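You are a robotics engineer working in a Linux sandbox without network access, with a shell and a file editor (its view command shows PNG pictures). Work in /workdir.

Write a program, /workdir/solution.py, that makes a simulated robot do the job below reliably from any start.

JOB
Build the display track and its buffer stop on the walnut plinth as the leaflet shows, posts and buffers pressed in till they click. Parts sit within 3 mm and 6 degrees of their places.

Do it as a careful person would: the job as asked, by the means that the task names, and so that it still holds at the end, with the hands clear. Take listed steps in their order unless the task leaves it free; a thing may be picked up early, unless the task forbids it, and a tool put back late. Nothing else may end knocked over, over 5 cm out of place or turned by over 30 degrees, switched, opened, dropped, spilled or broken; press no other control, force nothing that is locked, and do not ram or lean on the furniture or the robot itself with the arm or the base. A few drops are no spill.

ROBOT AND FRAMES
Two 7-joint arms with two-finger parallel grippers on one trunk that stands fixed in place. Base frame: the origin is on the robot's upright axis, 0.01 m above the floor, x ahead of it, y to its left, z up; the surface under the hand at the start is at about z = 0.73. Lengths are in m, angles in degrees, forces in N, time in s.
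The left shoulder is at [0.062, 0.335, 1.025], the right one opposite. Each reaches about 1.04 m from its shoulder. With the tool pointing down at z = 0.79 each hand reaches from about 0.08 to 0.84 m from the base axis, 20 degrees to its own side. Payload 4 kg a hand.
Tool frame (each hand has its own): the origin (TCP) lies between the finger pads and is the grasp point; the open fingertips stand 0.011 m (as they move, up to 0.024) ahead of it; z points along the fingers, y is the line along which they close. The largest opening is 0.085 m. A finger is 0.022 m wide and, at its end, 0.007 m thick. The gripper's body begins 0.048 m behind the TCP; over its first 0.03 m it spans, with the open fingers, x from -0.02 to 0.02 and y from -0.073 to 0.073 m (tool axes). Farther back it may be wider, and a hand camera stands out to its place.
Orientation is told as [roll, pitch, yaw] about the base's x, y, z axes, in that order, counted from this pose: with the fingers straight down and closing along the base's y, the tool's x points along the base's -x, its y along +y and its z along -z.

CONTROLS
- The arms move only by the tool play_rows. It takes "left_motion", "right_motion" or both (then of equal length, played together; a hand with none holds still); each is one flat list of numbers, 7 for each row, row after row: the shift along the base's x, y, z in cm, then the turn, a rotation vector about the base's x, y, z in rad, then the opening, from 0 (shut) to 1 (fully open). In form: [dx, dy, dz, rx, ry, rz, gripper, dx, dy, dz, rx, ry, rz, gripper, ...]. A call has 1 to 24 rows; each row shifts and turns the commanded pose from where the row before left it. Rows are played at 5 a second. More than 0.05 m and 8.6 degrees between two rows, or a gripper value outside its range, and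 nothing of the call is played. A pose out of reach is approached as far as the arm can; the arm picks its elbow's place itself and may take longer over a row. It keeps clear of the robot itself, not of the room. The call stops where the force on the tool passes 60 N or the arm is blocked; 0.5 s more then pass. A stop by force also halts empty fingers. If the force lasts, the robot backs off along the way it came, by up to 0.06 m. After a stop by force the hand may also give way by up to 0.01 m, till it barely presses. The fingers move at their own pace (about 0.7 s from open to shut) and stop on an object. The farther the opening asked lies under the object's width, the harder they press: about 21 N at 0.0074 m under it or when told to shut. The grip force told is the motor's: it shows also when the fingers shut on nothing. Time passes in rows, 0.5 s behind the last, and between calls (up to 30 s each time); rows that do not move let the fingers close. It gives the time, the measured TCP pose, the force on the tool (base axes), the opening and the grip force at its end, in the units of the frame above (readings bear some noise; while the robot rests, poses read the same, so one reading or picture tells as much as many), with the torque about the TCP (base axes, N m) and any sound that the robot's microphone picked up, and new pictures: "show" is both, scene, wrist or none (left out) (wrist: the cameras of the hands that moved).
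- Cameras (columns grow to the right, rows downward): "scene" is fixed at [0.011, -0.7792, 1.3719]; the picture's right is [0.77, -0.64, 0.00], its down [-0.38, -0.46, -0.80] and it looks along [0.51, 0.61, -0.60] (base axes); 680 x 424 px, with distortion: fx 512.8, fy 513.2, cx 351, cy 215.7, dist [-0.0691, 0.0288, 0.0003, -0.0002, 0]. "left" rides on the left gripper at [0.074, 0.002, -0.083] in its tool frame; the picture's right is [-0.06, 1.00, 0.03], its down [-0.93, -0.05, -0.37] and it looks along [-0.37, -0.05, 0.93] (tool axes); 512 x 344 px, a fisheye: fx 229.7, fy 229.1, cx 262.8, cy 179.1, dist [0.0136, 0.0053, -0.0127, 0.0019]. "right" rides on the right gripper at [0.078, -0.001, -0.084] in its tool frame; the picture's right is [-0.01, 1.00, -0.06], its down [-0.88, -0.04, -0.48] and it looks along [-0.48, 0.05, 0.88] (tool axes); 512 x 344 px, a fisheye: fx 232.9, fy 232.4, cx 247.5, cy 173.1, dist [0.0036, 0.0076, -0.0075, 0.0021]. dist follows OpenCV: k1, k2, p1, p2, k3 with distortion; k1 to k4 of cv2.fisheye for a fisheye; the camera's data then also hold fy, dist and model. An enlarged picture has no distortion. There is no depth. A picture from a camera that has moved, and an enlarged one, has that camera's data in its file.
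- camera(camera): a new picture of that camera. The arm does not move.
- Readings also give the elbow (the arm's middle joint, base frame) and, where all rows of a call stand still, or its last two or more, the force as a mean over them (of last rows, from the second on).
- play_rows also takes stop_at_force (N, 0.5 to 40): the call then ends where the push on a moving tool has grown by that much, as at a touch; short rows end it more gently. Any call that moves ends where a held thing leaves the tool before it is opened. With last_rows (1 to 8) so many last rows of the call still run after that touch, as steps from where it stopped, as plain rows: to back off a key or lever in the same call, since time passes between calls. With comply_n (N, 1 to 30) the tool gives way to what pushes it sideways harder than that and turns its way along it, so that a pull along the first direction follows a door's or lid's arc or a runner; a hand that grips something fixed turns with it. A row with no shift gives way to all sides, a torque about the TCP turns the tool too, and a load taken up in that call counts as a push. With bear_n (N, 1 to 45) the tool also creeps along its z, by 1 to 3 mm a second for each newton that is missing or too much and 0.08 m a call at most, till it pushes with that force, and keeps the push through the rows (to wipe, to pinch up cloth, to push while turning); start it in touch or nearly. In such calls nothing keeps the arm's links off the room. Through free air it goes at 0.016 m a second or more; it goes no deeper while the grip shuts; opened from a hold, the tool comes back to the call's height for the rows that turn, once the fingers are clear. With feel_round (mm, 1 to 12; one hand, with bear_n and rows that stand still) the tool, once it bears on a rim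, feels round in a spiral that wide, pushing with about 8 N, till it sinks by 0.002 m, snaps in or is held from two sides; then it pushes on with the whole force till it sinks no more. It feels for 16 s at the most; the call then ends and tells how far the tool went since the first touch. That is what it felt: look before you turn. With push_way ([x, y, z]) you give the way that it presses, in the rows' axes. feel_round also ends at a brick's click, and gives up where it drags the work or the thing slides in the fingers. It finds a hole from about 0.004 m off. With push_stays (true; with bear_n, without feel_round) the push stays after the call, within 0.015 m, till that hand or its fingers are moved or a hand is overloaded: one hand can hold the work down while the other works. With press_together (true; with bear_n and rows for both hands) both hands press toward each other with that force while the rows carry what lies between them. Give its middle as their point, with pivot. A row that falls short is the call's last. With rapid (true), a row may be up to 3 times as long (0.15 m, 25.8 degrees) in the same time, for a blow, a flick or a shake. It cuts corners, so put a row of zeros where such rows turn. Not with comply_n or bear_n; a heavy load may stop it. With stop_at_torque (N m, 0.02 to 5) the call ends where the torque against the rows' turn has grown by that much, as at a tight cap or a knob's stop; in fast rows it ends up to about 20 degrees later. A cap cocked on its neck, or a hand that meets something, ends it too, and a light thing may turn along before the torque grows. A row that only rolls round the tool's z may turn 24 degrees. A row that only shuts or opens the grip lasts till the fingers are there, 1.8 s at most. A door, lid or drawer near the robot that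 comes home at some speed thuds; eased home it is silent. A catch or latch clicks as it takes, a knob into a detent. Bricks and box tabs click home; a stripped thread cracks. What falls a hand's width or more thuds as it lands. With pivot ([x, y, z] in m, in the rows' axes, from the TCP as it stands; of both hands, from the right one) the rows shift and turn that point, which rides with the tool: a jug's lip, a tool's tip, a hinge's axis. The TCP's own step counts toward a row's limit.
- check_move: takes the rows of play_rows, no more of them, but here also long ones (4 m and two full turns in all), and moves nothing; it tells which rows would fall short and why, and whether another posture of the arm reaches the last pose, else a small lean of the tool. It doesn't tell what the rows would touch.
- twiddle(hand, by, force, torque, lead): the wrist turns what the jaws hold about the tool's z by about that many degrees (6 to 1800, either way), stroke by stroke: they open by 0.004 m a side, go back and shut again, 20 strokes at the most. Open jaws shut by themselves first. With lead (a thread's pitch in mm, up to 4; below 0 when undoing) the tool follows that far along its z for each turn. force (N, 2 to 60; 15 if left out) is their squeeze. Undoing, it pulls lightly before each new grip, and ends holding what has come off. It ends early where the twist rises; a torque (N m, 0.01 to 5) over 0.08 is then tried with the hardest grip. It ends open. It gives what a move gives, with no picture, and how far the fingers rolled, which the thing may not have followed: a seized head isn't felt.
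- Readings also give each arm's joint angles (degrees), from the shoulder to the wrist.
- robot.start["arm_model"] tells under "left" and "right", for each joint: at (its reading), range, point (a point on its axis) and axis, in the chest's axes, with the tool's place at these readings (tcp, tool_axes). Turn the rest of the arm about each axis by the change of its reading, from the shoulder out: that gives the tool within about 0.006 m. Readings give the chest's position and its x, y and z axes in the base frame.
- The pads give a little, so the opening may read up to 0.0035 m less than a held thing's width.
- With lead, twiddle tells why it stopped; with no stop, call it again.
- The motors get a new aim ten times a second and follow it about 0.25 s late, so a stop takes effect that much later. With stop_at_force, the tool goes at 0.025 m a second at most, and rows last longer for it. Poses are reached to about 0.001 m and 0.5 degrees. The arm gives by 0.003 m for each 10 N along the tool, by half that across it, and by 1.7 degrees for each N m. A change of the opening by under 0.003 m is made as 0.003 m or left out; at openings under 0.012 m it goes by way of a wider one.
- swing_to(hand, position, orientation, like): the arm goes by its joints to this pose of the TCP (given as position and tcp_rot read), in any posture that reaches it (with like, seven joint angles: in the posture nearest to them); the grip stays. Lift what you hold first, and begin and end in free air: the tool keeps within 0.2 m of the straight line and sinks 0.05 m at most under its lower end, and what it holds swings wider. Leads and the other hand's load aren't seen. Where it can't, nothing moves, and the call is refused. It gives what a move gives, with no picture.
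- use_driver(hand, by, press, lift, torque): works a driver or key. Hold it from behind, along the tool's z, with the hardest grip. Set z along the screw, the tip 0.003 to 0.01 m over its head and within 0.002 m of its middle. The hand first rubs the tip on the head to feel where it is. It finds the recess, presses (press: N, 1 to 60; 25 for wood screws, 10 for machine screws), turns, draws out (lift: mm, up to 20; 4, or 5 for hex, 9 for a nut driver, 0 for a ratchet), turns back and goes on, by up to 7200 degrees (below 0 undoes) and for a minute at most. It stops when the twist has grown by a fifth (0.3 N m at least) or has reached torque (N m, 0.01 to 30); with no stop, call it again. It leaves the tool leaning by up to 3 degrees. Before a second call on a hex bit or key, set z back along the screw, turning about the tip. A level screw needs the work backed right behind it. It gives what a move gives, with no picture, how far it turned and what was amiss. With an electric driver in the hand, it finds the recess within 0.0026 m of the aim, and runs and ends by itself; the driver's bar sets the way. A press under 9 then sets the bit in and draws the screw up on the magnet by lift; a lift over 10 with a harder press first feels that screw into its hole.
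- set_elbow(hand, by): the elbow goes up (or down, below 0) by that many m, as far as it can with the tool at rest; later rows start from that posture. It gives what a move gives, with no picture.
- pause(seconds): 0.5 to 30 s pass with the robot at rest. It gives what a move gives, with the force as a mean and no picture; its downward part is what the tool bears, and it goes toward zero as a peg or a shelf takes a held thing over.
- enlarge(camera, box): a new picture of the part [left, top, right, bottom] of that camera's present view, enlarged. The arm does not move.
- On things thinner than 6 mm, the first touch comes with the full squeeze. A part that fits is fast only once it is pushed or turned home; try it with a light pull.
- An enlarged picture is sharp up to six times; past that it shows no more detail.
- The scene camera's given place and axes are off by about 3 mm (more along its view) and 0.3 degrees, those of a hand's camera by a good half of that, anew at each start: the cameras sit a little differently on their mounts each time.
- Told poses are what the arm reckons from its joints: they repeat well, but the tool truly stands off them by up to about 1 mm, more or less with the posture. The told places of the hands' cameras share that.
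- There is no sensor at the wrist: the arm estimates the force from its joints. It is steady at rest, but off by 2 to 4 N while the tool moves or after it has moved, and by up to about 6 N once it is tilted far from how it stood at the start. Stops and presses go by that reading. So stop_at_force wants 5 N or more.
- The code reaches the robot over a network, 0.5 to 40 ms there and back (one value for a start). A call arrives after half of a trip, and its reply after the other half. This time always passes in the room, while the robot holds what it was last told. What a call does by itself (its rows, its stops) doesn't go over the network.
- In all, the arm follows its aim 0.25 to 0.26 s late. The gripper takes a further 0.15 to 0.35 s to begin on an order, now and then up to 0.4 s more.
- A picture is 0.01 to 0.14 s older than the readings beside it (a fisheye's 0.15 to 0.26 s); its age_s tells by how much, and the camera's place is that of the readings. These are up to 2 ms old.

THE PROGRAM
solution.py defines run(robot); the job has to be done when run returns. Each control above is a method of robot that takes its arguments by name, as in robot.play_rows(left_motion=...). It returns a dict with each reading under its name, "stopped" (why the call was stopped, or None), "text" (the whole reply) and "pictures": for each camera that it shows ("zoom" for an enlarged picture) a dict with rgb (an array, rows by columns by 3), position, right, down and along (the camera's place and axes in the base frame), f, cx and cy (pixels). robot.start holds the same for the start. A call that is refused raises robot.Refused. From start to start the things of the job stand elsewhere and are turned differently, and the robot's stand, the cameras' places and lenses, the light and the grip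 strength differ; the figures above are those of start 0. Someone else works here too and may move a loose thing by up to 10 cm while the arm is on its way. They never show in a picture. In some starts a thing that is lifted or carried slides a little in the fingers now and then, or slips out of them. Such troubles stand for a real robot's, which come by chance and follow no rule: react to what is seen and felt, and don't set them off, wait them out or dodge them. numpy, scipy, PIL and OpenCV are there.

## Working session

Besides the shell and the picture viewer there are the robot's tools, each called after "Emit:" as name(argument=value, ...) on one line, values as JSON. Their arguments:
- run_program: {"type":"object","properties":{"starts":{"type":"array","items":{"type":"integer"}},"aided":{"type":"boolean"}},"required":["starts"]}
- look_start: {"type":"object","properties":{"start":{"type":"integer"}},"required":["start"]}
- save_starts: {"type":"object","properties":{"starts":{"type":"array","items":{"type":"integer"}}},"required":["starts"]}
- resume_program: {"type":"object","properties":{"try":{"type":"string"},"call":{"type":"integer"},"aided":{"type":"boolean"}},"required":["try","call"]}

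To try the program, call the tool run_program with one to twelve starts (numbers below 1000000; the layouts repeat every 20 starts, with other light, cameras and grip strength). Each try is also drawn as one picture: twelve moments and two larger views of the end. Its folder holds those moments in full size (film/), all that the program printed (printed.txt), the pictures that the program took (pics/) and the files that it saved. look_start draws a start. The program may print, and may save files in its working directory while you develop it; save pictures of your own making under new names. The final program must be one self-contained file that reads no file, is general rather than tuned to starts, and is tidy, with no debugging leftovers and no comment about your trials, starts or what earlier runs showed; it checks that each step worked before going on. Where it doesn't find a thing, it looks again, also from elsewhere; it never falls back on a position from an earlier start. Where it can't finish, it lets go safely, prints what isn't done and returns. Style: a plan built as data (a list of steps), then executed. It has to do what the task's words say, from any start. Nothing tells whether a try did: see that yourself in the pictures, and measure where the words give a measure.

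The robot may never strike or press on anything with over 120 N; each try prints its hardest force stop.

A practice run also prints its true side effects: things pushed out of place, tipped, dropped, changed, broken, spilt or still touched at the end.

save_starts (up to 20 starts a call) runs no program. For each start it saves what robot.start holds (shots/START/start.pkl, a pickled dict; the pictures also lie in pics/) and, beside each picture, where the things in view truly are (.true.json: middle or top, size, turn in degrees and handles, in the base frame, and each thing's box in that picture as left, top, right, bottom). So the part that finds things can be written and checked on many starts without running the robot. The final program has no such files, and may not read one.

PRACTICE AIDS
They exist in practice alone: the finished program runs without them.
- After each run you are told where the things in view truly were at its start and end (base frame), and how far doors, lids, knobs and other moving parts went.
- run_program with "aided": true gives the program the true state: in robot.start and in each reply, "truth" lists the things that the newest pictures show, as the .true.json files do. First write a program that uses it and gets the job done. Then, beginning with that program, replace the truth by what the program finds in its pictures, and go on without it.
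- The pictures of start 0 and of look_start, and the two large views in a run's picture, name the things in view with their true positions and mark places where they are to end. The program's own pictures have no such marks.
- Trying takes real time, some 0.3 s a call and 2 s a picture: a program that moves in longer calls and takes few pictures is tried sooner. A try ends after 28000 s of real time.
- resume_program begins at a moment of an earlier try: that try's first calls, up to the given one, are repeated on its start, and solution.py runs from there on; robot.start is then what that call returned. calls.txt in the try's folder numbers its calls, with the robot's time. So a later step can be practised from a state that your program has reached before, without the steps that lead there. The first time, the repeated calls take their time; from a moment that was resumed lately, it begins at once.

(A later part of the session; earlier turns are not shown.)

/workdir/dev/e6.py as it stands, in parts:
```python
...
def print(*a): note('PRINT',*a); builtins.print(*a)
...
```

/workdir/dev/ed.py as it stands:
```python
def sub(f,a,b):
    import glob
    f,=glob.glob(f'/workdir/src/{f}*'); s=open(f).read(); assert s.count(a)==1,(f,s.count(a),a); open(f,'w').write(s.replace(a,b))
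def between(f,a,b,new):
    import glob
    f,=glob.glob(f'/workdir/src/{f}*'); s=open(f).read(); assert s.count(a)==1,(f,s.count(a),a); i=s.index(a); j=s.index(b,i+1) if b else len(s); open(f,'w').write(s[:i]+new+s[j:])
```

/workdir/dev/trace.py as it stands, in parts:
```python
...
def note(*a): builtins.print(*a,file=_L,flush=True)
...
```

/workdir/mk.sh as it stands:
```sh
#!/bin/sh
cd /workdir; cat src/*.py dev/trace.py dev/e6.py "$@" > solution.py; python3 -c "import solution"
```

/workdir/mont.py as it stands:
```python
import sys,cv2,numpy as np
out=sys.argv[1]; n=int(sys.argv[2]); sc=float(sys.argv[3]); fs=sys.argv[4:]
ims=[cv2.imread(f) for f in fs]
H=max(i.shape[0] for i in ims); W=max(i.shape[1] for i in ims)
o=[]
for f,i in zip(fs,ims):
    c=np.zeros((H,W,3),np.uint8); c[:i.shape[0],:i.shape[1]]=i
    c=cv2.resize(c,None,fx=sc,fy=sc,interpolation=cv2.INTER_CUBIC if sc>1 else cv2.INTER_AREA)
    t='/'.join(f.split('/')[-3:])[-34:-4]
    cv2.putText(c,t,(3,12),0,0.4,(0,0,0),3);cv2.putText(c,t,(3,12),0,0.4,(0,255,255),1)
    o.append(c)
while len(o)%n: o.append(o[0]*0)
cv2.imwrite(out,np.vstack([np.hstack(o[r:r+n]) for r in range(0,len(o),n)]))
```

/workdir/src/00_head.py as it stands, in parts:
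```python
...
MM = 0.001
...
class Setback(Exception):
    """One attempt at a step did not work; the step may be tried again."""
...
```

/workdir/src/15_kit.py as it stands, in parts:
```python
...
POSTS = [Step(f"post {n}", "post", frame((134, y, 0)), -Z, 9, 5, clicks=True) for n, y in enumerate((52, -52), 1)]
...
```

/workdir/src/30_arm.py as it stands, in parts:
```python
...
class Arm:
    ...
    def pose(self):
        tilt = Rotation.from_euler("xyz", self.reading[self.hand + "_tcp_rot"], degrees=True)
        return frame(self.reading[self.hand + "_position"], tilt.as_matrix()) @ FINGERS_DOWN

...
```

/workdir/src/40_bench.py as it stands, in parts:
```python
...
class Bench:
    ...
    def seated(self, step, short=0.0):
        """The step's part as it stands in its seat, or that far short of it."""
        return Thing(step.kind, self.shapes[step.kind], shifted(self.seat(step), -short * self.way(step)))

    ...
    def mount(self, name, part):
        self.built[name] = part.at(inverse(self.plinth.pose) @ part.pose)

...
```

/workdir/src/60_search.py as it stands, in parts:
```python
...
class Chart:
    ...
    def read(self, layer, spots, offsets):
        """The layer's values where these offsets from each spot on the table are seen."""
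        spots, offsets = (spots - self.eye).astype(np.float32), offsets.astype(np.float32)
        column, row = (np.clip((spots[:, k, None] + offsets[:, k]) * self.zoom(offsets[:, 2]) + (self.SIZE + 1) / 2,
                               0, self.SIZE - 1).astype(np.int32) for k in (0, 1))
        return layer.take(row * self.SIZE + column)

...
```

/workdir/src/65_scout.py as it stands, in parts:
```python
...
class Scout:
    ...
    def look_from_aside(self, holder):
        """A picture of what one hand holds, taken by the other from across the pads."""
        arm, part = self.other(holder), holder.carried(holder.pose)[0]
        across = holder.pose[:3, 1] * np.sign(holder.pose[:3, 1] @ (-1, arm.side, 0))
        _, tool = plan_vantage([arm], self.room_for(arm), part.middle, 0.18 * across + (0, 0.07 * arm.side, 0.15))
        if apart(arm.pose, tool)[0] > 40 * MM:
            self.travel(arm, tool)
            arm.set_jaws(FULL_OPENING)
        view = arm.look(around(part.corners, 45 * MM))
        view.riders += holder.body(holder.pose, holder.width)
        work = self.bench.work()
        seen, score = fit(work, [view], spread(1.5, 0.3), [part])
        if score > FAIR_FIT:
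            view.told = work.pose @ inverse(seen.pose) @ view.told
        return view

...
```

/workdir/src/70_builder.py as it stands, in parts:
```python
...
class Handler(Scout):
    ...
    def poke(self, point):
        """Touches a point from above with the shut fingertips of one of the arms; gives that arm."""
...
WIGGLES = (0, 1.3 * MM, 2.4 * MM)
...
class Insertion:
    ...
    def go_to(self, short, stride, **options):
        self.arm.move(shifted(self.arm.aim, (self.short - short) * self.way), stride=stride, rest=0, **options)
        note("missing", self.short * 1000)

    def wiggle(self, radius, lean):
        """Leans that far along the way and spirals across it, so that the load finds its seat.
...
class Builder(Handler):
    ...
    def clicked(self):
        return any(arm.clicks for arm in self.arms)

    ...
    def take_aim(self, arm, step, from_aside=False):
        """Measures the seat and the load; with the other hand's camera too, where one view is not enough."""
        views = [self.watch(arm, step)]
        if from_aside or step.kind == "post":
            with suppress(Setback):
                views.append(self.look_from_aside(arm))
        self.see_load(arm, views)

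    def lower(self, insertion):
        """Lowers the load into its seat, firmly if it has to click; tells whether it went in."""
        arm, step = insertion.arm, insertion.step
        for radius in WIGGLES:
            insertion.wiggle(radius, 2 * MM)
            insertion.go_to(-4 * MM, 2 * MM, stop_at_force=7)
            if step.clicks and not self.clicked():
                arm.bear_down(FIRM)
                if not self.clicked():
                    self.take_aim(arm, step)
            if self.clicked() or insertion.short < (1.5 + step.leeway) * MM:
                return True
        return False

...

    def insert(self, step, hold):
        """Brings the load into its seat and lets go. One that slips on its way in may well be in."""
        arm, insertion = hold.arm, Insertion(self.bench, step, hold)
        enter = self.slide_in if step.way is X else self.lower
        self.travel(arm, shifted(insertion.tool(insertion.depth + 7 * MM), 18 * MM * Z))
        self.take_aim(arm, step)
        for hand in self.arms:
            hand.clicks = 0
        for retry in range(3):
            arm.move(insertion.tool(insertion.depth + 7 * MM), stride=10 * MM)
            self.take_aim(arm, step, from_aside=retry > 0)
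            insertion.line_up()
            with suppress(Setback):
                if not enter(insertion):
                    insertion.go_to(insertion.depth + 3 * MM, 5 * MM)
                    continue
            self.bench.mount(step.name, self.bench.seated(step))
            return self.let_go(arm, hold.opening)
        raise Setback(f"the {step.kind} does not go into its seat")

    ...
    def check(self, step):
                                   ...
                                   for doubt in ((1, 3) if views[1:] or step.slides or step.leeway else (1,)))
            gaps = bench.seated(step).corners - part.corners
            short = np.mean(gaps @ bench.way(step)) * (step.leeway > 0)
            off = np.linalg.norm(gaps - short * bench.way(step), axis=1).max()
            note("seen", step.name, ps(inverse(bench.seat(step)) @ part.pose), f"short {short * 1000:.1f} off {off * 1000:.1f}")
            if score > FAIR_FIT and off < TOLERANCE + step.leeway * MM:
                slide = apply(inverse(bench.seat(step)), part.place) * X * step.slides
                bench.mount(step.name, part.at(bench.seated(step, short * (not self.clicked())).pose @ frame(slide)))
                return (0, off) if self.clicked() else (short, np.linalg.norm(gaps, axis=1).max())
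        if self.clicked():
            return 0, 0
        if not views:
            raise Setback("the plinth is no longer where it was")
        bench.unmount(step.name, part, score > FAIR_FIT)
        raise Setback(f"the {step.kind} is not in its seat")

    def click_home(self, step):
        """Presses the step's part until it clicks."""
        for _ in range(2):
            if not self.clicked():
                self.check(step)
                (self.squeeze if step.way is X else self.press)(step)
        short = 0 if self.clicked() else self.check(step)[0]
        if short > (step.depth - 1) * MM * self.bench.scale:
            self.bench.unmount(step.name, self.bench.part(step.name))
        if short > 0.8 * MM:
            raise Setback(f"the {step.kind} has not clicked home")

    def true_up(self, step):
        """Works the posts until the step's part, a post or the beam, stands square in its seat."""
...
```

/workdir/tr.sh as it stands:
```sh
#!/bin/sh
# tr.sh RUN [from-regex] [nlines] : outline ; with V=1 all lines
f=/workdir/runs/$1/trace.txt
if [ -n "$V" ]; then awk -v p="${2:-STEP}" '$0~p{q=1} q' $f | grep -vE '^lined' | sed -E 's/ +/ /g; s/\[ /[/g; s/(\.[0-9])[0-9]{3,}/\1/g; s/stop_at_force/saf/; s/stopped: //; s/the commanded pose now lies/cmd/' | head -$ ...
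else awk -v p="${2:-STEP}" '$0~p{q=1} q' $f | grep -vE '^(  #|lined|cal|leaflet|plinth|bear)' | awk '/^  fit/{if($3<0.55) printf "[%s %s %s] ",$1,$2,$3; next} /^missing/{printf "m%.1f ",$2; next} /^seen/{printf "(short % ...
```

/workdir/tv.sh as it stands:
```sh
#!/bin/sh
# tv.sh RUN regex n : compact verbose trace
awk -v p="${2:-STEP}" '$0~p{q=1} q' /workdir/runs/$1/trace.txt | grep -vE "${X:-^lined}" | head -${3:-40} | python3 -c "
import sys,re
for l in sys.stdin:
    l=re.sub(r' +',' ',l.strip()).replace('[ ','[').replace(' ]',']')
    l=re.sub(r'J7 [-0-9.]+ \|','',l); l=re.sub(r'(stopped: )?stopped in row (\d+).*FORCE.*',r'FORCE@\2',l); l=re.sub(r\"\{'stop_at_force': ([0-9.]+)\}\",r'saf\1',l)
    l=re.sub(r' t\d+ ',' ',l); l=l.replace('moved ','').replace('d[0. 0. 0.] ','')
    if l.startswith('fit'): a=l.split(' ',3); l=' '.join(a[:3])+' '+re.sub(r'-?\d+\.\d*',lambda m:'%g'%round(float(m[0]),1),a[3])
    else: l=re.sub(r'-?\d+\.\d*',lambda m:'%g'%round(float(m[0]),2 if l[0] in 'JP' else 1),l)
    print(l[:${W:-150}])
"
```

```bash
cd /workdir && sed -i "s/plinth|bear)/plinth|bear|  check)/" tr.sh && X='^lined|bear|^J|check|-2\. +\]|-2\.\]' W=120 ./tv.sh 022_start108 "#313" 56 | sed -E 's/ g[0-9.]+ *$//'; grep -c "check:" runs/022_start108/trace.txt
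```

```text
#313 r n23 d[48.7 172.6 -7.5] -> [603.5 -7.4 849.3] F[-0.5 -0.1 -0.1] w11.6
fit3 work 0.68 [0.4 -2.3 -0.7] [0.2 0.1 -0.3]
NO ROUTE left [320.4 500.2 981.8] [-179.8 -0.2 -89.8] [492.1 -38.9 931.2] [132.1 11 92.8]
#328 l n9 d[79.6 -200.2 20.5] -> [400.6 299.5 1001.9] F[0.5 -0.8 -0.3] w84.8
#329 l n1 d[0 0 0] -> [399.8 299.6 1002] F[0.3 0.4 -0.5] w84.8
suppressed the left hand has no free way
fit4 post 0.36 [0.2 1.5 0.4] [1.6 0.1 0]
fit5 post 0.54 [0.1 3.3 -0.5] [2.5 0.2 0]
fit6 post 0.54 [0.1 3.3 -0.5] [2.5 0.1 0]
#342 r n5 d[-0.5 -3.8 -20] -> [603.5 -11.9 829] F[0.3 1.7 0.2] w11.6
fit7 work 0.65 [0 0.2 -0.7] [0.3 0 0]
#345 l n24 d[47.1 -225.6 -78] -> [448.1 74.3 924.9] F[1.8 0.5 -0.6] w84.8
#346 l n14 d[23.5 -112.8 -39] -> [471.8 -38.7 886.7] F[2.2 -1 -1] w84.8
fit8 work 0.68 [-0.9 0.5 0.1] [-0.1 -0.1 0.2]
fit9 post 0.59 [-0.1 0.2 0.5] [0.2 -0 -0.1]
fit10 post 0.59 [-0.1 0.2 0.5] [0.2 -0 -0.1]
#348 r n2 d[0.1 -0 -2.2] -> [603 -12 826.8] F[0.7 1.1 0.5] w11.6
#349 r n2 d[0.6 0.1 -2] -> [604.1 -11.3 824.7] F[-0.4 1.8 -0.3] w11.6
#350 r n8 d[0 0.1 -14.5] saf7 -> [604.6 -11.1 823.1] F[0.8 0.8 -0.7] w11.6 g43.6  FORCE@6
missing 8.9
#364 r n5 d[0.4 -1.6 18.1] -> [604.1 -11.1 815.3] F[1.4 2.3 -1.5] w11.6
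#365 r n4 -> [604.1 -11.1 815.3] F[0.4 1.6 -1.2] w18.4
#366 r n6 d[-0.1 2 45] -> [604 -9.9 859.8] F[-0.9 1.7 -1.5] w18.4
fit11 work 0.62 [-0.1 0.1 -0.5] [0.2 0 0.2]
fit12 post 0.42 [0.4 -1.5 0.5] [-1.1 -0.1 -0.1]
fit13 post 0.49 [0.4 -2.1 2.8] [-0.9 -0.1 -0.1]
seen post 1 [2.2 0.3 2.9] [0 -0.9 -0.1] short 2.8 off 2.3
#369 l n24 d[-113.8 404 81.7] -> [358.6 365 969] F[0.7 -1.4 -1.2] w84.8
#370 l n9 d[-38 134.7 13.9] -> [320.3 499.3 983.1] F[-0.1 -1 -0.7] w84.8
#371 r n4 -> [604 -9.8 859.8] F[-0.1 0.9 -1.1] w21.6
#373 r n24 d[0.7 -14.2 7.6] -> [603.8 -24.1 867] F[0.6 1.2 -1] w21.6
#374 r n2 -> [603.8 -24.1 867] F[0.7 1.1 -1] w21.6
fit14 work 0.73 [0.4 1 0.1] [0 0 -0.1]
#376 r n2 d[0.2 1.4 -19.9] -> [604.2 -22.9 847.2] F[-0.1 1.6 -0.4] w21.6
#377 r n1 d[0.8 0.3 -24.6] saf8 -> [604.4 -22.2 822.4] F[-0.7 0.3 -0.9] w21.6
#378 r n4 -> [604.5 -22.2 822.5] F[-0.4 0.4 -0.5] w11.6
#379 r n4 -> [604.5 -22.2 822.5] F[-0.3 0.3 -0.7] w21.6
#380 r n6 d[-0.1 -0.1 45] -> [604.9 -22 867.2] F[0.8 0.5 -0.8] w21.6
fit15 work 0.72 [-0.3 -0 0.1] [0 0 -0.1]
fit16 post 0.46 [0 0.3 0.1] [-0.2 -0.2 -0.1]
fit17 post 0.46 [0.1 0.9 0.6] [0.1 -0.3 -0.2]
seen post 1 [-0.9 0.2 0.6] [0.3 0.1 -0.2] short 0.6 off 1
STEP post 2 call 381 state 1 cpu 3 missing {}
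PLAN post at [602.95 -198.38 786.09] up [-0 -0 1] right lean 0 c0 -> right lean 0 c4
#382 r n4 -> [604.8 -22 866.9] F[0.8 0.5 -0.7] w25.6
#384 r n8 d[-2.9 -177.9 -8.2] -> [602.1 -200.8 859] F[-0.3 1.2 -1.2] w25.6
fit18 post 0.39 [1.8 0.6 -0.8] [0.4 0.2 0.3]
fit19 post 0.49 [2.5 2.4 -1.3] [2.7 -0.6 0.3]
#386 r n2 d[1.7 -1.6 -16.5] -> [603.8 -202.7 842.5] F[1.2 0.7 -0.9] w25.6
#387 r n1 d[0.2 2.5 -30.2] saf8 -> [603.3 -199.2 811.9] F[1.9 1.1 -0.3] w25.6
#388 r n5 -> [603.5 -199.5 811.9] F[1.4 0.5 -0.5] w11.6
#389 r n6 d[0 0 45] -> [603.5 -199.6 857.4] F[0 1 -0.9] w11.6
#391 r n23 d[-97.8 182.9 -8.5] -> [504.3 -17.1 848.5] F[0.9 0.8 -0.7] w11.6
fit20 work 0.66 [-1.3 -1.6 -0.7] [0.1 -0.1 0.2]
#394 l n24 d[39.4 -427.1 11.9] -> [360.3 71.8 994.7] F[1 -0.7 -0.4] w84.8
#395 l n12 d[10.8 -116.5 -90] -> [370.6 -44.1 904.4] F[1.8 -0.5 -0.8] w84.8
27
```

```bash
cd /workdir/runs/022_start108 && python3 ../../mont.py /tmp/m.png 3 0.9 f009.jpg f012.jpg f013.jpg f018.jpg f019.jpg f144.jpg
```

```text
(no output)
```

View /tmp/m.png

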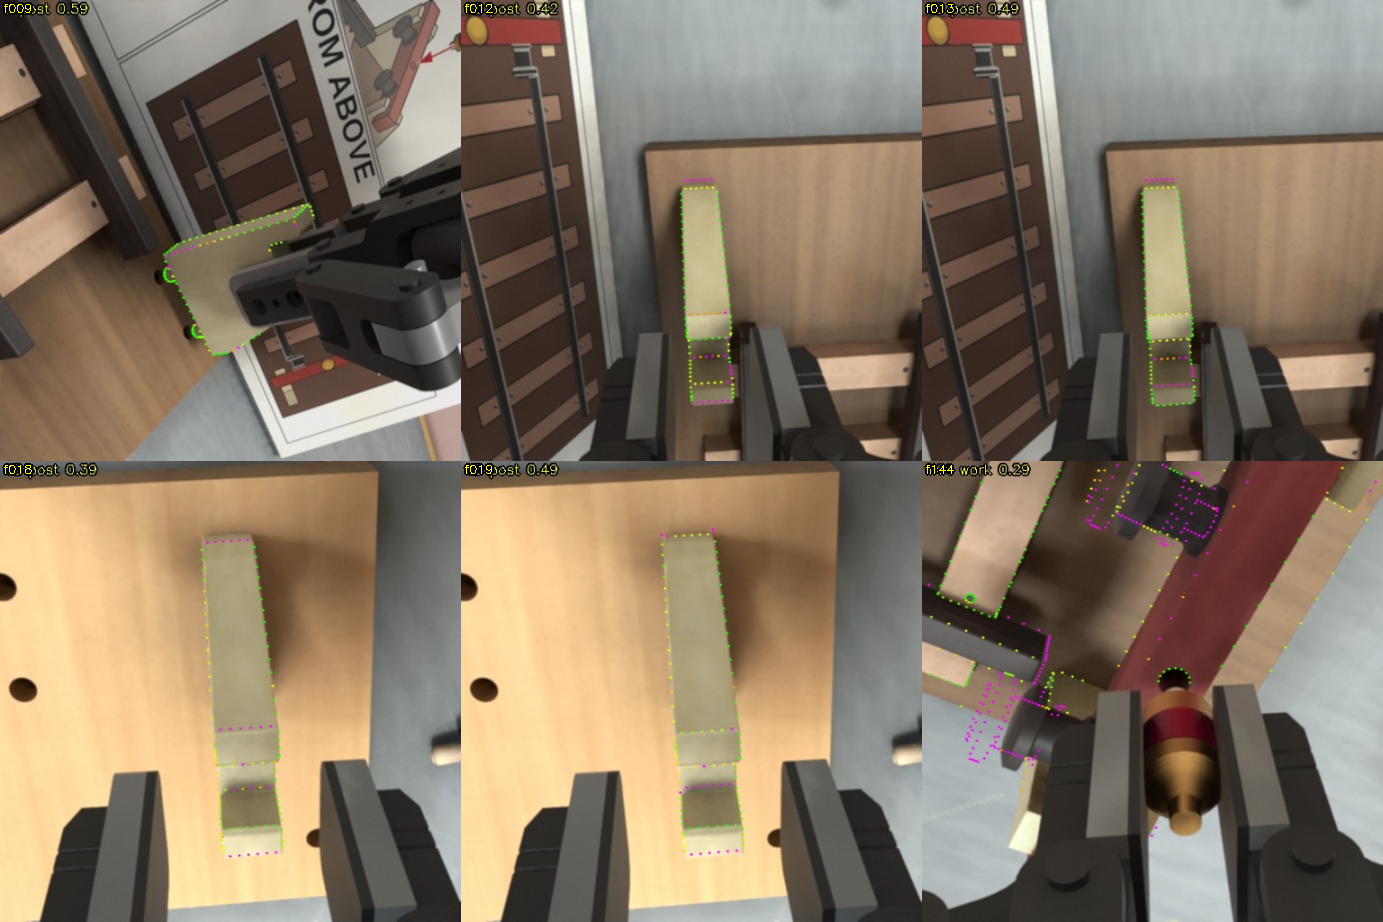

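```bash
cd /workdir && python3 - <<'E'
exec(open('dev/ed.py').read())
sub('65','0.18 * across + (0, 0.07 * arm.side, 0.15)','0.23 * across + (0, 0.08 * arm.side, 0.15)')
sub('70','if from_aside or step.kind == "post":','if from_aside:')
sub('70','''                if not self.clicked():
                    self.take_aim(arm, step)''','''                if not self.clicked():
                    self.take_aim(arm, step, from_aside=True)''')
sub('70','from_aside=retry > 0)','from_aside=retry > 0 or step in POSTS)')
between('70','''        for radius in WIGGLES:
            insertion.wiggle(0.75''','''    def insert(''','''        for radius, enough in zip(WIGGLES, (2.5 * MM, 0.7 * MM, 0.3 * MM)):
            insertion.wiggle(0.75 * radius, MM)
            insertion.go_to(insertion.short - 3 * MM if radius else 3 * MM, MM, stop_at_force=6)
            self.take_aim(insertion.arm, insertion.step)
            note("missing", insertion.short * 1000)
            if insertion.short < insertion.depth - enough:
                return True
        return False

''')
sub('70','''return (0, off) if self.clicked() else (short, np.linalg.norm(gaps, axis=1).max())''',
'''if self.clicked():
                    return 0, np.abs(gaps @ bench.plinth.pose[:3, 1]).max()
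                return short, np.linalg.norm(gaps, axis=1).max()''')
sub('70','''            raise Setback(f"the {step.kind} has not clicked home")
''','''            raise Setback(f"the {step.kind} has not clicked home")
        self.bench.mount(step.name, self.bench.seated(step))
''')
E
./mk.sh; cat > dev/ok.py <<'E'
# summary of a run from its trace: python3 dev/ok.py 023
import sys,glob,re
for d in sorted(glob.glob(f'/workdir/runs/{sys.argv[1]}_*')):
    t=open(d+'/trace.txt').read()
    calls=re.findall(r'#(\d+) t(\d+)',t)[-1]
    print(d.split('/')[-1],'calls',calls,'cpu',re.findall(r'cpu (\d+)',t)[-1:], 'snaps',t.count('snap'),'thud',t.count('thud'),'noroute',t.count('NO ROUTE'),'supp',t.count('suppressed'),'none',t.count('PLAN none'),'meet',t.count('MEET'),'stop',t.count('STOP'))
E
```

```text
(no output)
```

Emit:
run_program(starts=[109,110,111,112,113,114])

```text
start 109: the program ran to its end; ended at 1362 s after 791 calls; force stops 0; side effects: none; picture: runs/023_start109/film.png
truly, at the start (base frame, m): walnut track plinth middle [0.54, -0.111, 0.749], turned -89.0 degrees; oak sleeper middle [0.463, 0.128, 0.747], turned -77.0 degrees; oak sleeper middle [0.49, 0.373, 0.747], turned 127.0 degrees; oak sleeper middle [0.415, 0.233, 0.747], turned -13.0 degrees; oak sleeper middle [0.415, -0.437, 0.747], turned 22.0 degrees; oak sleeper middle [0.651, 0.189, 0.747], turned -130.0 degrees; oak sleeper middle [0.62, 0.328, 0.747], turned -12.0 degrees; black rail middle [0.383, -0.072, 0.754], turned -84.0 degrees; black rail middle [0.422, -0.068, 0.754], turned -84.0 degrees; red stop beam middle [0.522, 0.203, 0.746], turned -179.0 degrees; brass stop lantern middle [0.413, -0.296, 0.758], turned 115.0 degrees; buffer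 stop post middle [0.485, -0.365, 0.784], turned 99.0 degrees; buffer stop post middle [0.541, -0.355, 0.784], turned 99.0 degrees; black buffer middle [0.599, -0.497, 0.747], turned 166.0 degrees; black buffer middle [0.376, -0.306, 0.747], turned 86.0 degrees; grooved rail holder middle [0.402, -0.07, 0.745], turned -84.0 degrees
truly, at the end (base frame, m): walnut track plinth middle [0.527, -0.124, 0.749], turned -96.0 degrees; oak sleeper middle [0.528, -0.116, 0.762], turned -96.0 degrees; oak sleeper middle [0.541, 0.017, 0.762], turned -96.0 degrees; oak sleeper middle [0.532, -0.071, 0.762], turned 84.0 degrees; oak sleeper middle [0.537, -0.027, 0.762], turned 84.0 degrees; oak sleeper middle [0.519, -0.204, 0.762], turned 84.0 degrees; oak sleeper middle [0.524, -0.16, 0.762], turned 84.0 degrees; black rail middle [0.566, -0.098, 0.774], turned -95.0 degrees; black rail middle [0.494, -0.091, 0.774], turned -96.0 degrees; red stop beam middle [0.513, -0.249, 0.82], turned 174.0 degrees; brass stop lantern middle [0.413, -0.296, 0.758], turned 115.0 degrees; buffer stop post middle [0.565, -0.264, 0.788], turned -96.0 degrees; buffer stop post middle [0.46, -0.253, 0.788], turned -96.0 degrees; black buffer middle [0.517, -0.308, 0.747], turned 80.0 degrees; black buffer middle [0.51, -0.249, 0.768], turned 134.0 degrees; black pin cap middle [0.365, 0.454, 0.747], turned -149.0 degrees
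sleeper 1: the sleeper slipped out of the fingers
buffer 1: the buffer is not in its seat
buffer 1: the buffer is not in its seat
buffer 1: the buffer is not in its seat
buffer 1: the fingers did not get hold of the part
buffer 1: the buffer is not in its seat
buffer 1: no hand can reach there
Stopped: buffer 1 failed 6 times. Not done: buffer 1, buffer 2, lantern.

start 110: the program ran to its end; ended at 1004 s after 650 calls; force stops 0; side effects: none; picture: runs/023_start110/film.png
truly, at the start (base frame, m): walnut track plinth middle [0.597, 0.127, 0.758], turned 102.0 degrees; oak sleeper middle [0.495, 0.456, 0.756], turned -103.0 degrees; oak sleeper middle [0.535, -0.285, 0.756], turned 176.0 degrees; oak sleeper middle [0.474, 0.4, 0.756], turned -78.0 degrees; oak sleeper middle [0.759, 0.37, 0.756], turned -100.0 degrees; oak sleeper middle [0.603, 0.378, 0.756], turned -79.0 degrees; oak sleeper middle [0.459, 0.341, 0.756], turned -99.0 degrees; black rail middle [0.453, 0.041, 0.763], turned -85.0 degrees; black rail middle [0.49, 0.044, 0.763], turned -85.0 degrees; red stop beam middle [0.636, 0.477, 0.755], turned -46.0 degrees; brass stop lantern middle [0.566, -0.093, 0.766], turned 125.0 degrees; buffer stop post middle [0.638, -0.18, 0.791], turned 83.0 degrees; buffer stop post middle [0.691, -0.187, 0.791], turned 83.0 degrees; black buffer middle [0.594, -0.177, 0.756], turned -17.0 degrees; black buffer middle [0.775, -0.303, 0.756], turned 96.0 degrees; grooved rail holder middle [0.472, 0.043, 0.754], turned -85.0 degrees
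truly, at the end (base frame, m): walnut track plinth middle [0.597, 0.128, 0.758], turned 102.0 degrees; oak sleeper middle [0.608, 0.08, 0.771], turned 102.0 degrees; oak sleeper middle [0.626, -0.003, 0.771], turned 102.0 degrees; oak sleeper middle [0.617, 0.039, 0.771], turned -78.0 degrees; oak sleeper middle [0.581, 0.203, 0.771], turned 102.0 degrees; oak sleeper middle [0.59, 0.162, 0.771], turned 102.0 degrees; oak sleeper middle [0.599, 0.121, 0.771], turned 102.0 degrees; black rail middle [0.569, 0.095, 0.781], turned -78.0 degrees; black rail middle [0.637, 0.109, 0.781], turned -78.0 degrees; red stop beam middle [0.573, 0.245, 0.824], turned 12.0 degrees; brass stop lantern middle [0.566, -0.093, 0.766], turned 125.0 degrees; buffer stop post middle [0.522, 0.243, 0.795], turned 102.0 degrees; buffer stop post middle [0.619, 0.264, 0.795], turned 102.0 degrees; black buffer middle [0.594, -0.177, 0.756], turned -17.0 degrees; black buffer middle [0.547, 0.228, 0.824], turned 7.0 degrees; black pin cap middle [0.426, 0.567, 0.756], turned -119.0 degrees
sleeper 6: the fingers did not get hold of the part
buffer 2: no hand can reach there
buffer 2: no hand can reach there
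buffer 2: no hand can reach there
buffer 2: no hand can reach there
buffer 2: no hand can reach there
buffer 2: no hand can reach there
Stopped: buffer 2 failed 6 times. Not done: buffer 2, lantern.

start 111: the program ran to its end; ended at 778 s after 535 calls; force stops 0; side effects: none; picture: runs/023_start111/film.png
truly, at the start (base frame, m): walnut track plinth middle [0.51, -0.052, 0.751], turned -100.0 degrees; oak sleeper middle [0.472, 0.272, 0.749], turned -97.0 degrees; oak sleeper middle [0.421, 0.357, 0.749], turned 147.0 degrees; oak sleeper middle [0.518, 0.39, 0.749], turned -146.0 degrees; oak sleeper middle [0.589, 0.175, 0.749], turned -134.0 degrees; oak sleeper middle [0.723, 0.185, 0.749], turned 85.0 degrees; oak sleeper middle [0.741, 0.351, 0.749], turned -105.0 degrees; black rail middle [0.313, -0.068, 0.75], turned 76.0 degrees; black rail middle [0.404, -0.016, 0.756], turned -101.0 degrees; red stop beam middle [0.318, -0.381, 0.748], turned 46.0 degrees; brass stop lantern middle [0.424, -0.44, 0.76], turned -155.0 degrees; buffer stop post middle [0.446, -0.294, 0.788], turned 86.0 degrees; buffer stop post middle [0.506, -0.299, 0.788], turned 86.0 degrees; black buffer middle [0.331, -0.224, 0.749], turned 115.0 degrees; black buffer middle [0.391, -0.258, 0.749], turned -36.0 degrees; buffer parts holder middle [0.474, -0.327, 0.749], turned -94.0 degrees
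truly, at the end (base frame, m): walnut track plinth middle [0.511, -0.059, 0.751], turned -100.0 degrees; oak sleeper middle [0.528, 0.043, 0.765], turned -100.0 degrees; oak sleeper middle [0.513, -0.05, 0.765], turned 80.0 degrees; oak sleeper middle [0.536, 0.09, 0.765], turned -100.0 degrees; oak sleeper middle [0.505, -0.097, 0.765], turned -100.0 degrees; oak sleeper middle [0.497, -0.144, 0.765], turned 80.0 degrees; oak sleeper middle [0.521, -0.004, 0.765], turned -100.0 degrees; black rail middle [0.555, -0.035, 0.777], turned 81.0 degrees; black rail middle [0.478, -0.022, 0.777], turned -100.0 degrees; red stop beam middle [0.49, -0.19, 0.825], turned 170.0 degrees; brass stop lantern middle [0.49, -0.19, 0.847], turned 165.0 degrees; buffer stop post middle [0.432, -0.192, 0.792], turned -100.0 degrees; buffer stop post middle [0.543, -0.21, 0.792], turned -100.0 degrees; black buffer middle [0.46, -0.173, 0.825], turned -8.0 degrees; black buffer middle [0.524, -0.184, 0.825], turned 168.0 degrees; black pin cap middle [0.472, 0.518, 0.748], turned -109.0 degrees
rail 1: the rail is not in its seat

start 112: the program ran to its end; ended at 770 s after 510 calls; force stops 0; side effects: none; picture: runs/023_start112/film.png
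truly, at the start (base frame, m): walnut track plinth middle [0.528, -0.056, 0.755], turned -98.0 degrees; oak sleeper middle [0.5, 0.198, 0.753], turned -11.0 degrees; oak sleeper middle [0.522, 0.467, 0.753], turned -1.0 degrees; oak sleeper middle [0.444, 0.353, 0.753], turned -118.0 degrees; oak sleeper middle [0.424, -0.353, 0.753], turned 104.0 degrees; oak sleeper middle [0.443, 0.444, 0.753], turned -153.0 degrees; oak sleeper middle [0.716, 0.396, 0.753], turned -42.0 degrees; black rail middle [0.391, 0.01, 0.76], turned -92.0 degrees; black rail middle [0.427, 0.009, 0.76], turned -92.0 degrees; red stop beam middle [0.744, 0.279, 0.752], turned -37.0 degrees; brass stop lantern middle [0.443, -0.294, 0.763], turned 99.0 degrees; buffer stop post middle [0.556, -0.282, 0.788], turned 85.0 degrees; buffer stop post middle [0.609, -0.286, 0.788], turned 85.0 degrees; black buffer middle [0.716, -0.324, 0.753], turned -63.0 degrees; black buffer middle [0.652, -0.297, 0.753], turned -72.0 degrees; buffer parts holder middle [0.58, -0.311, 0.753], turned -95.0 degrees
truly, at the end (base frame, m): walnut track plinth middle [0.527, -0.064, 0.755], turned -98.0 degrees; oak sleeper middle [0.546, 0.068, 0.767], turned -98.0 degrees; oak sleeper middle [0.528, -0.056, 0.767], turned -98.0 degrees; oak sleeper middle [0.516, -0.139, 0.767], turned -98.0 degrees; oak sleeper middle [0.534, -0.014, 0.767], turned 82.0 degrees; oak sleeper middle [0.54, 0.027, 0.767], turned -98.0 degrees; oak sleeper middle [0.522, -0.097, 0.767], turned -98.0 degrees; black rail middle [0.565, -0.041, 0.778], turned -98.0 degrees; black rail middle [0.497, -0.031, 0.778], turned -98.0 degrees; red stop beam middle [0.51, -0.18, 0.821], turned 172.0 degrees; brass stop lantern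 middle [0.443, -0.294, 0.763], turned 99.0 degrees; buffer stop post middle [0.558, -0.197, 0.792], turned -98.0 degrees; buffer stop post middle [0.46, -0.182, 0.792], turned -98.0 degrees; black buffer middle [0.54, -0.173, 0.821], turned 171.0 degrees; black buffer middle [0.652, -0.297, 0.753], turned -72.0 degrees; black pin cap middle [0.427, 0.532, 0.753], turned -107.0 degrees
buffer 2: no hand can reach there
buffer 2: no hand can reach there
buffer 2: no hand can reach there
buffer 2: no hand can reach there
buffer 2: no hand can reach there
buffer 2: no hand can reach there
Stopped: buffer 2 failed 6 times. Not done: buffer 2, lantern.

start 113: the program ran to its end; ended at 770 s after 544 calls; force stops 0; side effects: none; picture: runs/023_start113/film.png
truly, at the start (base frame, m): walnut track plinth middle [0.464, -0.107, 0.743], turned -88.0 degrees; oak sleeper middle [0.33, 0.172, 0.741], turned -13.0 degrees; oak sleeper middle [0.484, 0.136, 0.741], turned 22.0 degrees; oak sleeper middle [0.619, 0.307, 0.741], turned -81.0 degrees; oak sleeper middle [0.592, 0.128, 0.741], turned -95.0 degrees; oak sleeper middle [0.589, 0.201, 0.741], turned 47.0 degrees; oak sleeper middle [0.36, -0.382, 0.741], turned -151.0 degrees; black rail middle [0.322, -0.063, 0.748], turned -89.0 degrees; black rail middle [0.36, -0.062, 0.748], turned -89.0 degrees; red stop beam middle [0.43, 0.312, 0.74], turned 152.0 degrees; brass stop lantern middle [0.396, -0.513, 0.752], turned 102.0 degrees; buffer stop post middle [0.471, -0.392, 0.777], turned 90.0 degrees; buffer stop post middle [0.527, -0.392, 0.777], turned 90.0 degrees; black buffer middle [0.29, -0.221, 0.741], turned 159.0 degrees; black buffer middle [0.595, -0.511, 0.741],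 turned -5.0 degrees; display track leaflet middle [0.663, -0.127, 0.864], turned -93.0 degrees
truly, at the end (base frame, m): walnut track plinth middle [0.464, -0.122, 0.743], turned -89.0 degrees; oak sleeper middle [0.464, -0.158, 0.756], turned -89.0 degrees; oak sleeper middle [0.463, 0.017, 0.756], turned 91.0 degrees; oak sleeper middle [0.463, -0.027, 0.756], turned -89.0 degrees; oak sleeper middle [0.465, -0.202, 0.756], turned 91.0 degrees; oak sleeper middle [0.464, -0.114, 0.756], turned 91.0 degrees; oak sleeper middle [0.464, -0.071, 0.756], turned -89.0 degrees; black rail middle [0.428, -0.093, 0.767], turned -89.0 degrees; black rail middle [0.5, -0.092, 0.767], turned -89.0 degrees; red stop beam middle [0.466, -0.245, 0.812], turned -180.0 degrees; brass stop lantern middle [0.466, -0.245, 0.832], turned -108.0 degrees; buffer stop post middle [0.414, -0.256, 0.782], turned -89.0 degrees; buffer stop post middle [0.518, -0.255, 0.781], turned -89.0 degrees; black buffer middle [0.436, -0.234, 0.812], turned 3.0 degrees; black buffer middle [0.496, -0.234, 0.812], turned 2.0 degrees; black pin cap middle [0.399, 0.499, 0.741], turned -96.0 degrees
sleeper 4: the fingers did not get hold of the part

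start 114: the program ran to its end; ended at 882 s after 592 calls; force stops 0; side effects: none; picture: runs/023_start114/film.png
truly, at the start (base frame, m): walnut track plinth middle [0.467, -0.099, 0.747], turned -104.0 degrees; oak sleeper middle [0.465, 0.347, 0.745], turned -35.0 degrees; oak sleeper middle [0.395, 0.195, 0.745], turned 22.0 degrees; oak sleeper middle [0.498, 0.238, 0.745], turned -176.0 degrees; oak sleeper middle [0.521, 0.147, 0.745], turned -80.0 degrees; oak sleeper middle [0.596, 0.27, 0.745], turned -109.0 degrees; oak sleeper middle [0.58, 0.32, 0.745], turned -98.0 degrees; black rail middle [0.295, -0.046, 0.746], turned -100.0 degrees; black rail middle [0.366, -0.08, 0.752], turned -98.0 degrees; red stop beam middle [0.335, -0.389, 0.744], turned -48.0 degrees; brass stop lantern middle [0.587, -0.315, 0.755], turned -121.0 degrees; buffer stop post middle [0.471, -0.338, 0.781], turned 74.0 degrees; buffer stop post middle [0.523, -0.353, 0.781], turned 74.0 degrees; black buffer middle [0.586, -0.362, 0.745], turned -149.0 degrees; black buffer middle [0.453, -0.475, 0.745], turned -68.0 degrees; buffer parts holder middle [0.49, -0.372, 0.745], turned -106.0 degrees
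truly, at the end (base frame, m): walnut track plinth middle [0.467, -0.108, 0.747], turned -103.0 degrees; oak sleeper middle [0.469, -0.1, 0.76], turned -103.0 degrees; oak sleeper middle [0.449, -0.184, 0.76], turned 77.0 degrees; oak sleeper middle [0.499, 0.024, 0.76], turned -103.0 degrees; oak sleeper middle [0.489, -0.018, 0.76], turned 77.0 degrees; oak sleeper middle [0.479, -0.059, 0.76], turned -103.0 degrees; oak sleeper middle [0.459, -0.142, 0.76], turned -103.0 degrees; black rail middle [0.507, -0.09, 0.77], turned -103.0 degrees; black rail middle [0.44, -0.073, 0.77], turned -103.0 degrees; red stop beam middle [0.44, -0.224, 0.814], turned 166.0 degrees; brass stop lantern middle [0.44, -0.224, 0.834], turned -135.0 degrees; buffer stop post middle [0.388, -0.222, 0.785], turned -103.0 degrees; buffer stop post middle [0.486, -0.246, 0.785], turned -103.0 degrees; black buffer middle [0.414, -0.207, 0.814], turned -11.0 degrees; black buffer middle [0.471, -0.221, 0.814], turned -11.0 degrees; black pin cap middle [0.421, 0.533, 0.745], turned -74.0 degrees
post 2: the post slipped out of the fingers
```

```bash
cd /workdir
python3 dev/ok.py 023; W=800 ./tr.sh 023_start109 "STEP post 2" 6
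```

```text
023_start109 calls ('791', '1362') cpu ['473'] snaps 2 thud 0 noroute 0 supp 0 none 6 meet 2 stop 4
023_start110 calls ('650', '1004') cpu ['225'] snaps 3 thud 0 noroute 0 supp 1 none 6 meet 1 stop 1
023_start111 calls ('535', '778') cpu ['86'] snaps 4 thud 0 noroute 0 supp 0 none 0 meet 1 stop 0
023_start112 calls ('510', '770') cpu ['169'] snaps 3 thud 0 noroute 0 supp 0 none 6 meet 1 stop 0
023_start113 calls ('544', '770') cpu ['90'] snaps 4 thud 0 noroute 1 supp 0 none 0 meet 1 stop 0
023_start114 calls ('592', '882') cpu ['116'] snaps 4 thud 0 noroute 0 supp 1 none 0 meet 2 stop 0

STEP post 2 call 307 state 11 cpu 55 | PLAN post at [541 -355 782] up [0. 0. 1.] right lean 0 c0 -> right lean 0 c0 | [fit78 post 0.46] [fit79 post 0.48] [fit82 post 0.51] [fit83 post 0.53] [fit84 post 0.45] m7.2 [fit91 post 0.42] [fit92 post 0.48] (short 0.3 off 1.8) 
STEP beam call 345 state 12 cpu 56 | PLAN beam at [522 203 745] up [-0. 1. 0.01] left lean 1 c52 -> right lean 0 c14 MEET [484 0.17 813] | [fit93 beam 0.01] [fit94 beam 0.01] J beam slot0 score 0.85 at [531 115 745] up [0.01 1. -0. ] n17 | FOUND state 13 | PLAN beam at [531 115 745] up [0.01 1. -0. ] left lean 0 c51 -> right lean 0 c14 MEET [484 0.17 813] | m3.9 [fit107 beam 0.36] [fit109 beam 0.33] [fit111 beam 0.34] (short 0.0 off 0.5) 
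STEP buffer 1 call 392 state 14 cpu 63 | PLAN buffer at [599 -497 746 ] up [0.98 0. 0.19] right lean 11 c4 -> right lean 0 c0 | [fit116 beam 0.00] m6.5 [fit124 beam 0.00] m6.7 m2.8 [fit128 work 0.49] [fit129 work 0.48] [fit130 beam 0.00] m6.4 [fit136 buffer 0.08] [fit137 buffer 0.12] [fit138 buffer 0.09] [fit139 buffer 0.10] [fit140 buffer 0.10] [fit141 buffer 0.12] [fit142 buffer 0.09] [fit143 buffer 0.13] [fit144 buffer 0.10] [fit145 buffer 0.16] (short 9.8 off 1.7) [fit148 buffer 0.09] [fit149 buffer 0.10] [fit150 buffer 0.08] [fit151 buffer 0.10] [fit152 buffer 0.09] [fit153 buffer 0.12] [fit154 buffer 0.12] [fit155 buffer 0.13] [fit156 buffer 0.12] [fit157 buffer 0.14] (short 10.9 off 1.5) [fit160 buffer 0.09] [fit161 buffer 0.10] [fit162 buffer 0.10] [fit163 buffer 0.13] [fit164 buff
STEP buffer 1 call 429 state 15 cpu 67 missing {'buffer': 1} | J buffer slot0 score 0.61 at [542 -304 751] up [0. -0. -1.] n18 | FOUND state 16 | PLAN buffer at [376 -305 746] up [0.98 0. 0.19] right lean 11 c5 -> right lean 0 c1 | m6.4 m6.9 m2.6 m6.6 [fit186 buffer 0.16] [fit187 buffer 0.21] [fit188 buffer 0.16] [fit189 buffer 0.19] [fit190 buffer 0.17] [fit191 buffer 0.21] [fit192 buffer 0.18] [fit193 buffer 0.20] [fit194 buffer 0.15] [fit195 buffer 0.18] (short 0.0 off 2.8) [fit198 buffer 0.15] [fit199 buffer 0.15] [fit200 buffer 0.12] [fit201 buffer 0.15] [fit202 buffer 0.13] [fit203 buffer 0.16] [fit204 buffer 0.14] [fit205 buffer 0.15] [fit206 buffer 0.14] [fit207 buffer 0.15] (short 1.0 off 2.4) [fit210 buffer 0.12] [fit211 buffer 0.15] [fit212 buffer 0.12] [fit213 buffer 0.15] [fit
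STEP buffer 1 call 474 state 17 cpu 76 missing {'buffer': 1} | J buffer slot0 score 0.30 at [563 -298 754] up [0.86 -0. 0.51] n22 | J buffer slot0 score 0.74 at [444 -307 751] up [-0.01 -0. -1. ] n24 | FOUND state 18 | PLAN buffer at [444 -307 751] up [-0.01 -0. -1. ] right lean 0 c80 -> right lean 0 c82 STOP [414 61.24 762] [180 0. 0.] | J buffer slot0 score 0.69 at [415 62.32 751] up [0. -0. -1.] n25 | FOUND state 19 | PLAN buffer at [415 62.32 751] up [0. -0. -1.] left lean 60 c104 -> left lean 41 c97 STOP [417 64.58 751] [0. -78.69 45. ] | J buffer slot0 score 0.63 at [416 64.56 746 ] up [0.98 -0. 0.18] n26 | FOUND state 20 | PLAN buffer at [416 64.56 746 ] up [0.98 -0. 0.18] right lean 10 c6 -> right lean 0 c0 | m6.2 m6.8 m3.6 m6.4 [fit240 buffer 0.15] [fit241 buffer 0.21] [fit242 buf
```

```bash
cd /workdir && X='^lined|bear|^J|check' W=120 ./tv.sh 023_start109 "fit103" 62 | sed -E 's/ g[0-9.]+ *$//' | grep -vE "^#39[3-9]"
```

```text
fit103 beam 0.79 [-0.1 0.3 0] [0.1 -0.1 -0.1]
fit104 beam 0.79 [-0.1 0.4 0.1] [0.4 -0.1 -0.1]
fit105 beam 0.74 [0.8 0.4 -0.8] [0 -0.6 -0.1]
fit106 beam 0.79 [-0.1 0.4 -1.9] [0.4 -0.2 -0.1]
fit107 beam 0.36 [0.5 0.4 -0.9] [-0.1 0.5 -0.1]
fit108 beam 0.77 [-0 0.4 -3.8] [0.3 -0.2 -0.1]
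fit109 beam 0.33 [0.9 0.5 -1] [-0.1 0.7 -0.1]
fit110 beam 0.76 [0.1 0.4 -5.6] [0.3 -0.3 -0.1]
fit111 beam 0.34 [1.4 0.8 -1] [-0.1 0.6 -0.4]
fit112 beam 0.74 [1 0.4 -6.4] [-0.1 -0.9 -0.1]
seen beam [-0.1 0.4 0] [0.1 -0.1 -0.1] short 0 off 0.5
STEP buffer 1 call 392 state 14 cpu 63 missing {}
PLAN buffer at [599.67 -497.03 746.5] up [0.98 0 0.19] right lean 11 c4 -> right lean 0 c0
fit113 buffer 0.57 [-0.3 -0.1 0.4] [-0 0.1 -0.1]
fit114 buffer 0.57 [-0.2 -0 0.7] [0 0 -0.1]
#400 r n6 d[0 0 45] -> [609.3 -490.3 812.1] F[2.1 0.5 0.1] w19.5
#402 r n18 d[-35.6 298.2 41.6] -> [573.5 -192.2 854] F[0.6 0.7 0.7] w19.5
fit115 work 0.72 [0.8 0.1 -0.3] [0 0.2 -0.1]
fit116 beam 0.00 [0 0 0] [0 0 0]
fit117 buffer 0.62 [0.5 -0.1 0.1] [-0 0 -1.5]
fit118 buffer 0.62 [0.5 -0.2 0.1] [-0 0 -1.5]
#404 r n4 d[-0.6 0.1 -18.3] -> [573 -192.3 836] F[1.4 0.5 0.3] w19.5
fit119 work 0.75 [-0.2 -0 -0.3] [0.1 0.1 0]
fit120 beam 0.90 [0.1 -0.1 -0.1] [-0.1 0.1 -0]
fit121 buffer 0.57 [0.1 -0.2 -0.2] [-0.1 -0 -0.2]
fit122 buffer 0.58 [0.2 -0.3 -0.3] [-0.2 -0 -0.2]
#406 r n2 d[-0.2 -2.7 -0.6] -> [573.1 -195.3 834.6] F[1.6 -0.1 -0.1] w19.5
#407 r n2 d[-0.3 -1.7 0.8] -> [572 -197.1 836.1] F[1 -0.7 -0.6] w19.5
#408 r n9 d[0.2 -8.1 -0] saf6 -> [572.1 -201.7 836.3] F[1.2 2.9 -0.2] w19.5
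missing 6.5
#409 r n2 -> [572 -201.8 836.3] F[1.3 2.9 -0.4] w19.5
fit123 work 0.75 [-0.2 -0.7 0.3] [-0.1 -0.1 -0.1]
fit124 beam 0.00 [0 0 0] [0 0 0]
fit125 buffer 0.56 [0 -0.1 0.1] [0 -0 0.3]
fit126 buffer 0.56 [0 -0.1 0.2] [0 -0 0.4]
fit127 buffer 0.56 [0 -0.1 0.2] [0 0 0.3]
missing 6.7
#411 r n24 d[0 -1 0] -> [571.8 -203.6 836.3] F[1.5 3.6 -0.7] w19.5
#412 r n3 d[0.1 -3 0] saf6 -> [571.6 -205.7 836.3] F[1.5 4.7 -0.8] w19.5
missing 2.8
#413 r n2 -> [571.6 -205.8 836.3] F[1.5 4.7 -0.8] w19.5
fit128 work 0.49 [0.4 -3.3 -0] [0 -0 -0.3]
fit129 work 0.48 [0.4 -3.4 -0.1] [0.1 -0 -0.3]
fit130 beam 0.00 [0 0 0] [0 0 0]
fit131 buffer 0.56 [0.2 0.1 0] [-0.1 -0 -0.1]
fit132 buffer 0.56 [0.2 0.1 -0] [-0.1 -0 -0.1]
fit133 buffer 0.55 [0.2 0.1 0] [-0.1 -0 -0.1]
missing 6.4
#415 r n4 -> [571.5 -205.7 836.3] F[1.4 0.5 -0.8] w27.2
#416 r n6 d[-0.1 -0.3 45] -> [572.4 -208.8 880.6] F[1.3 -0.2 0.2] w27.2
fit134 work 0.70 [-0.1 0.1 0.6] [-0.1 0.1 -0.1]
fit135 beam 0.88 [-0.1 -0.3 -0.1] [-0.2 0.1 0]
fit136 buffer 0.08 [-1.1 0 -0.2] [-0 0 0.2]
fit137 buffer 0.12 [2.7 0.1 0.1] [-0.1 -0 -0.4]
fit138 buffer 0.09 [0.1 -0 0.1] [0.1 0 0]
fit139 buffer 0.10 [2.6 1.1 0.6] [0.1 -0 -0.3]
fit140 buffer 0.10 [0.2 -0.6 0.6] [0 -0 -0]
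```

```bash
cd /workdir/runs/023_start109 && python3 ../../mont.py /tmp/m.png 3 0.85 f102.jpg f121.jpg f125.jpg f131.jpg f134.jpg f146.jpg
```

```text
(no output)
```

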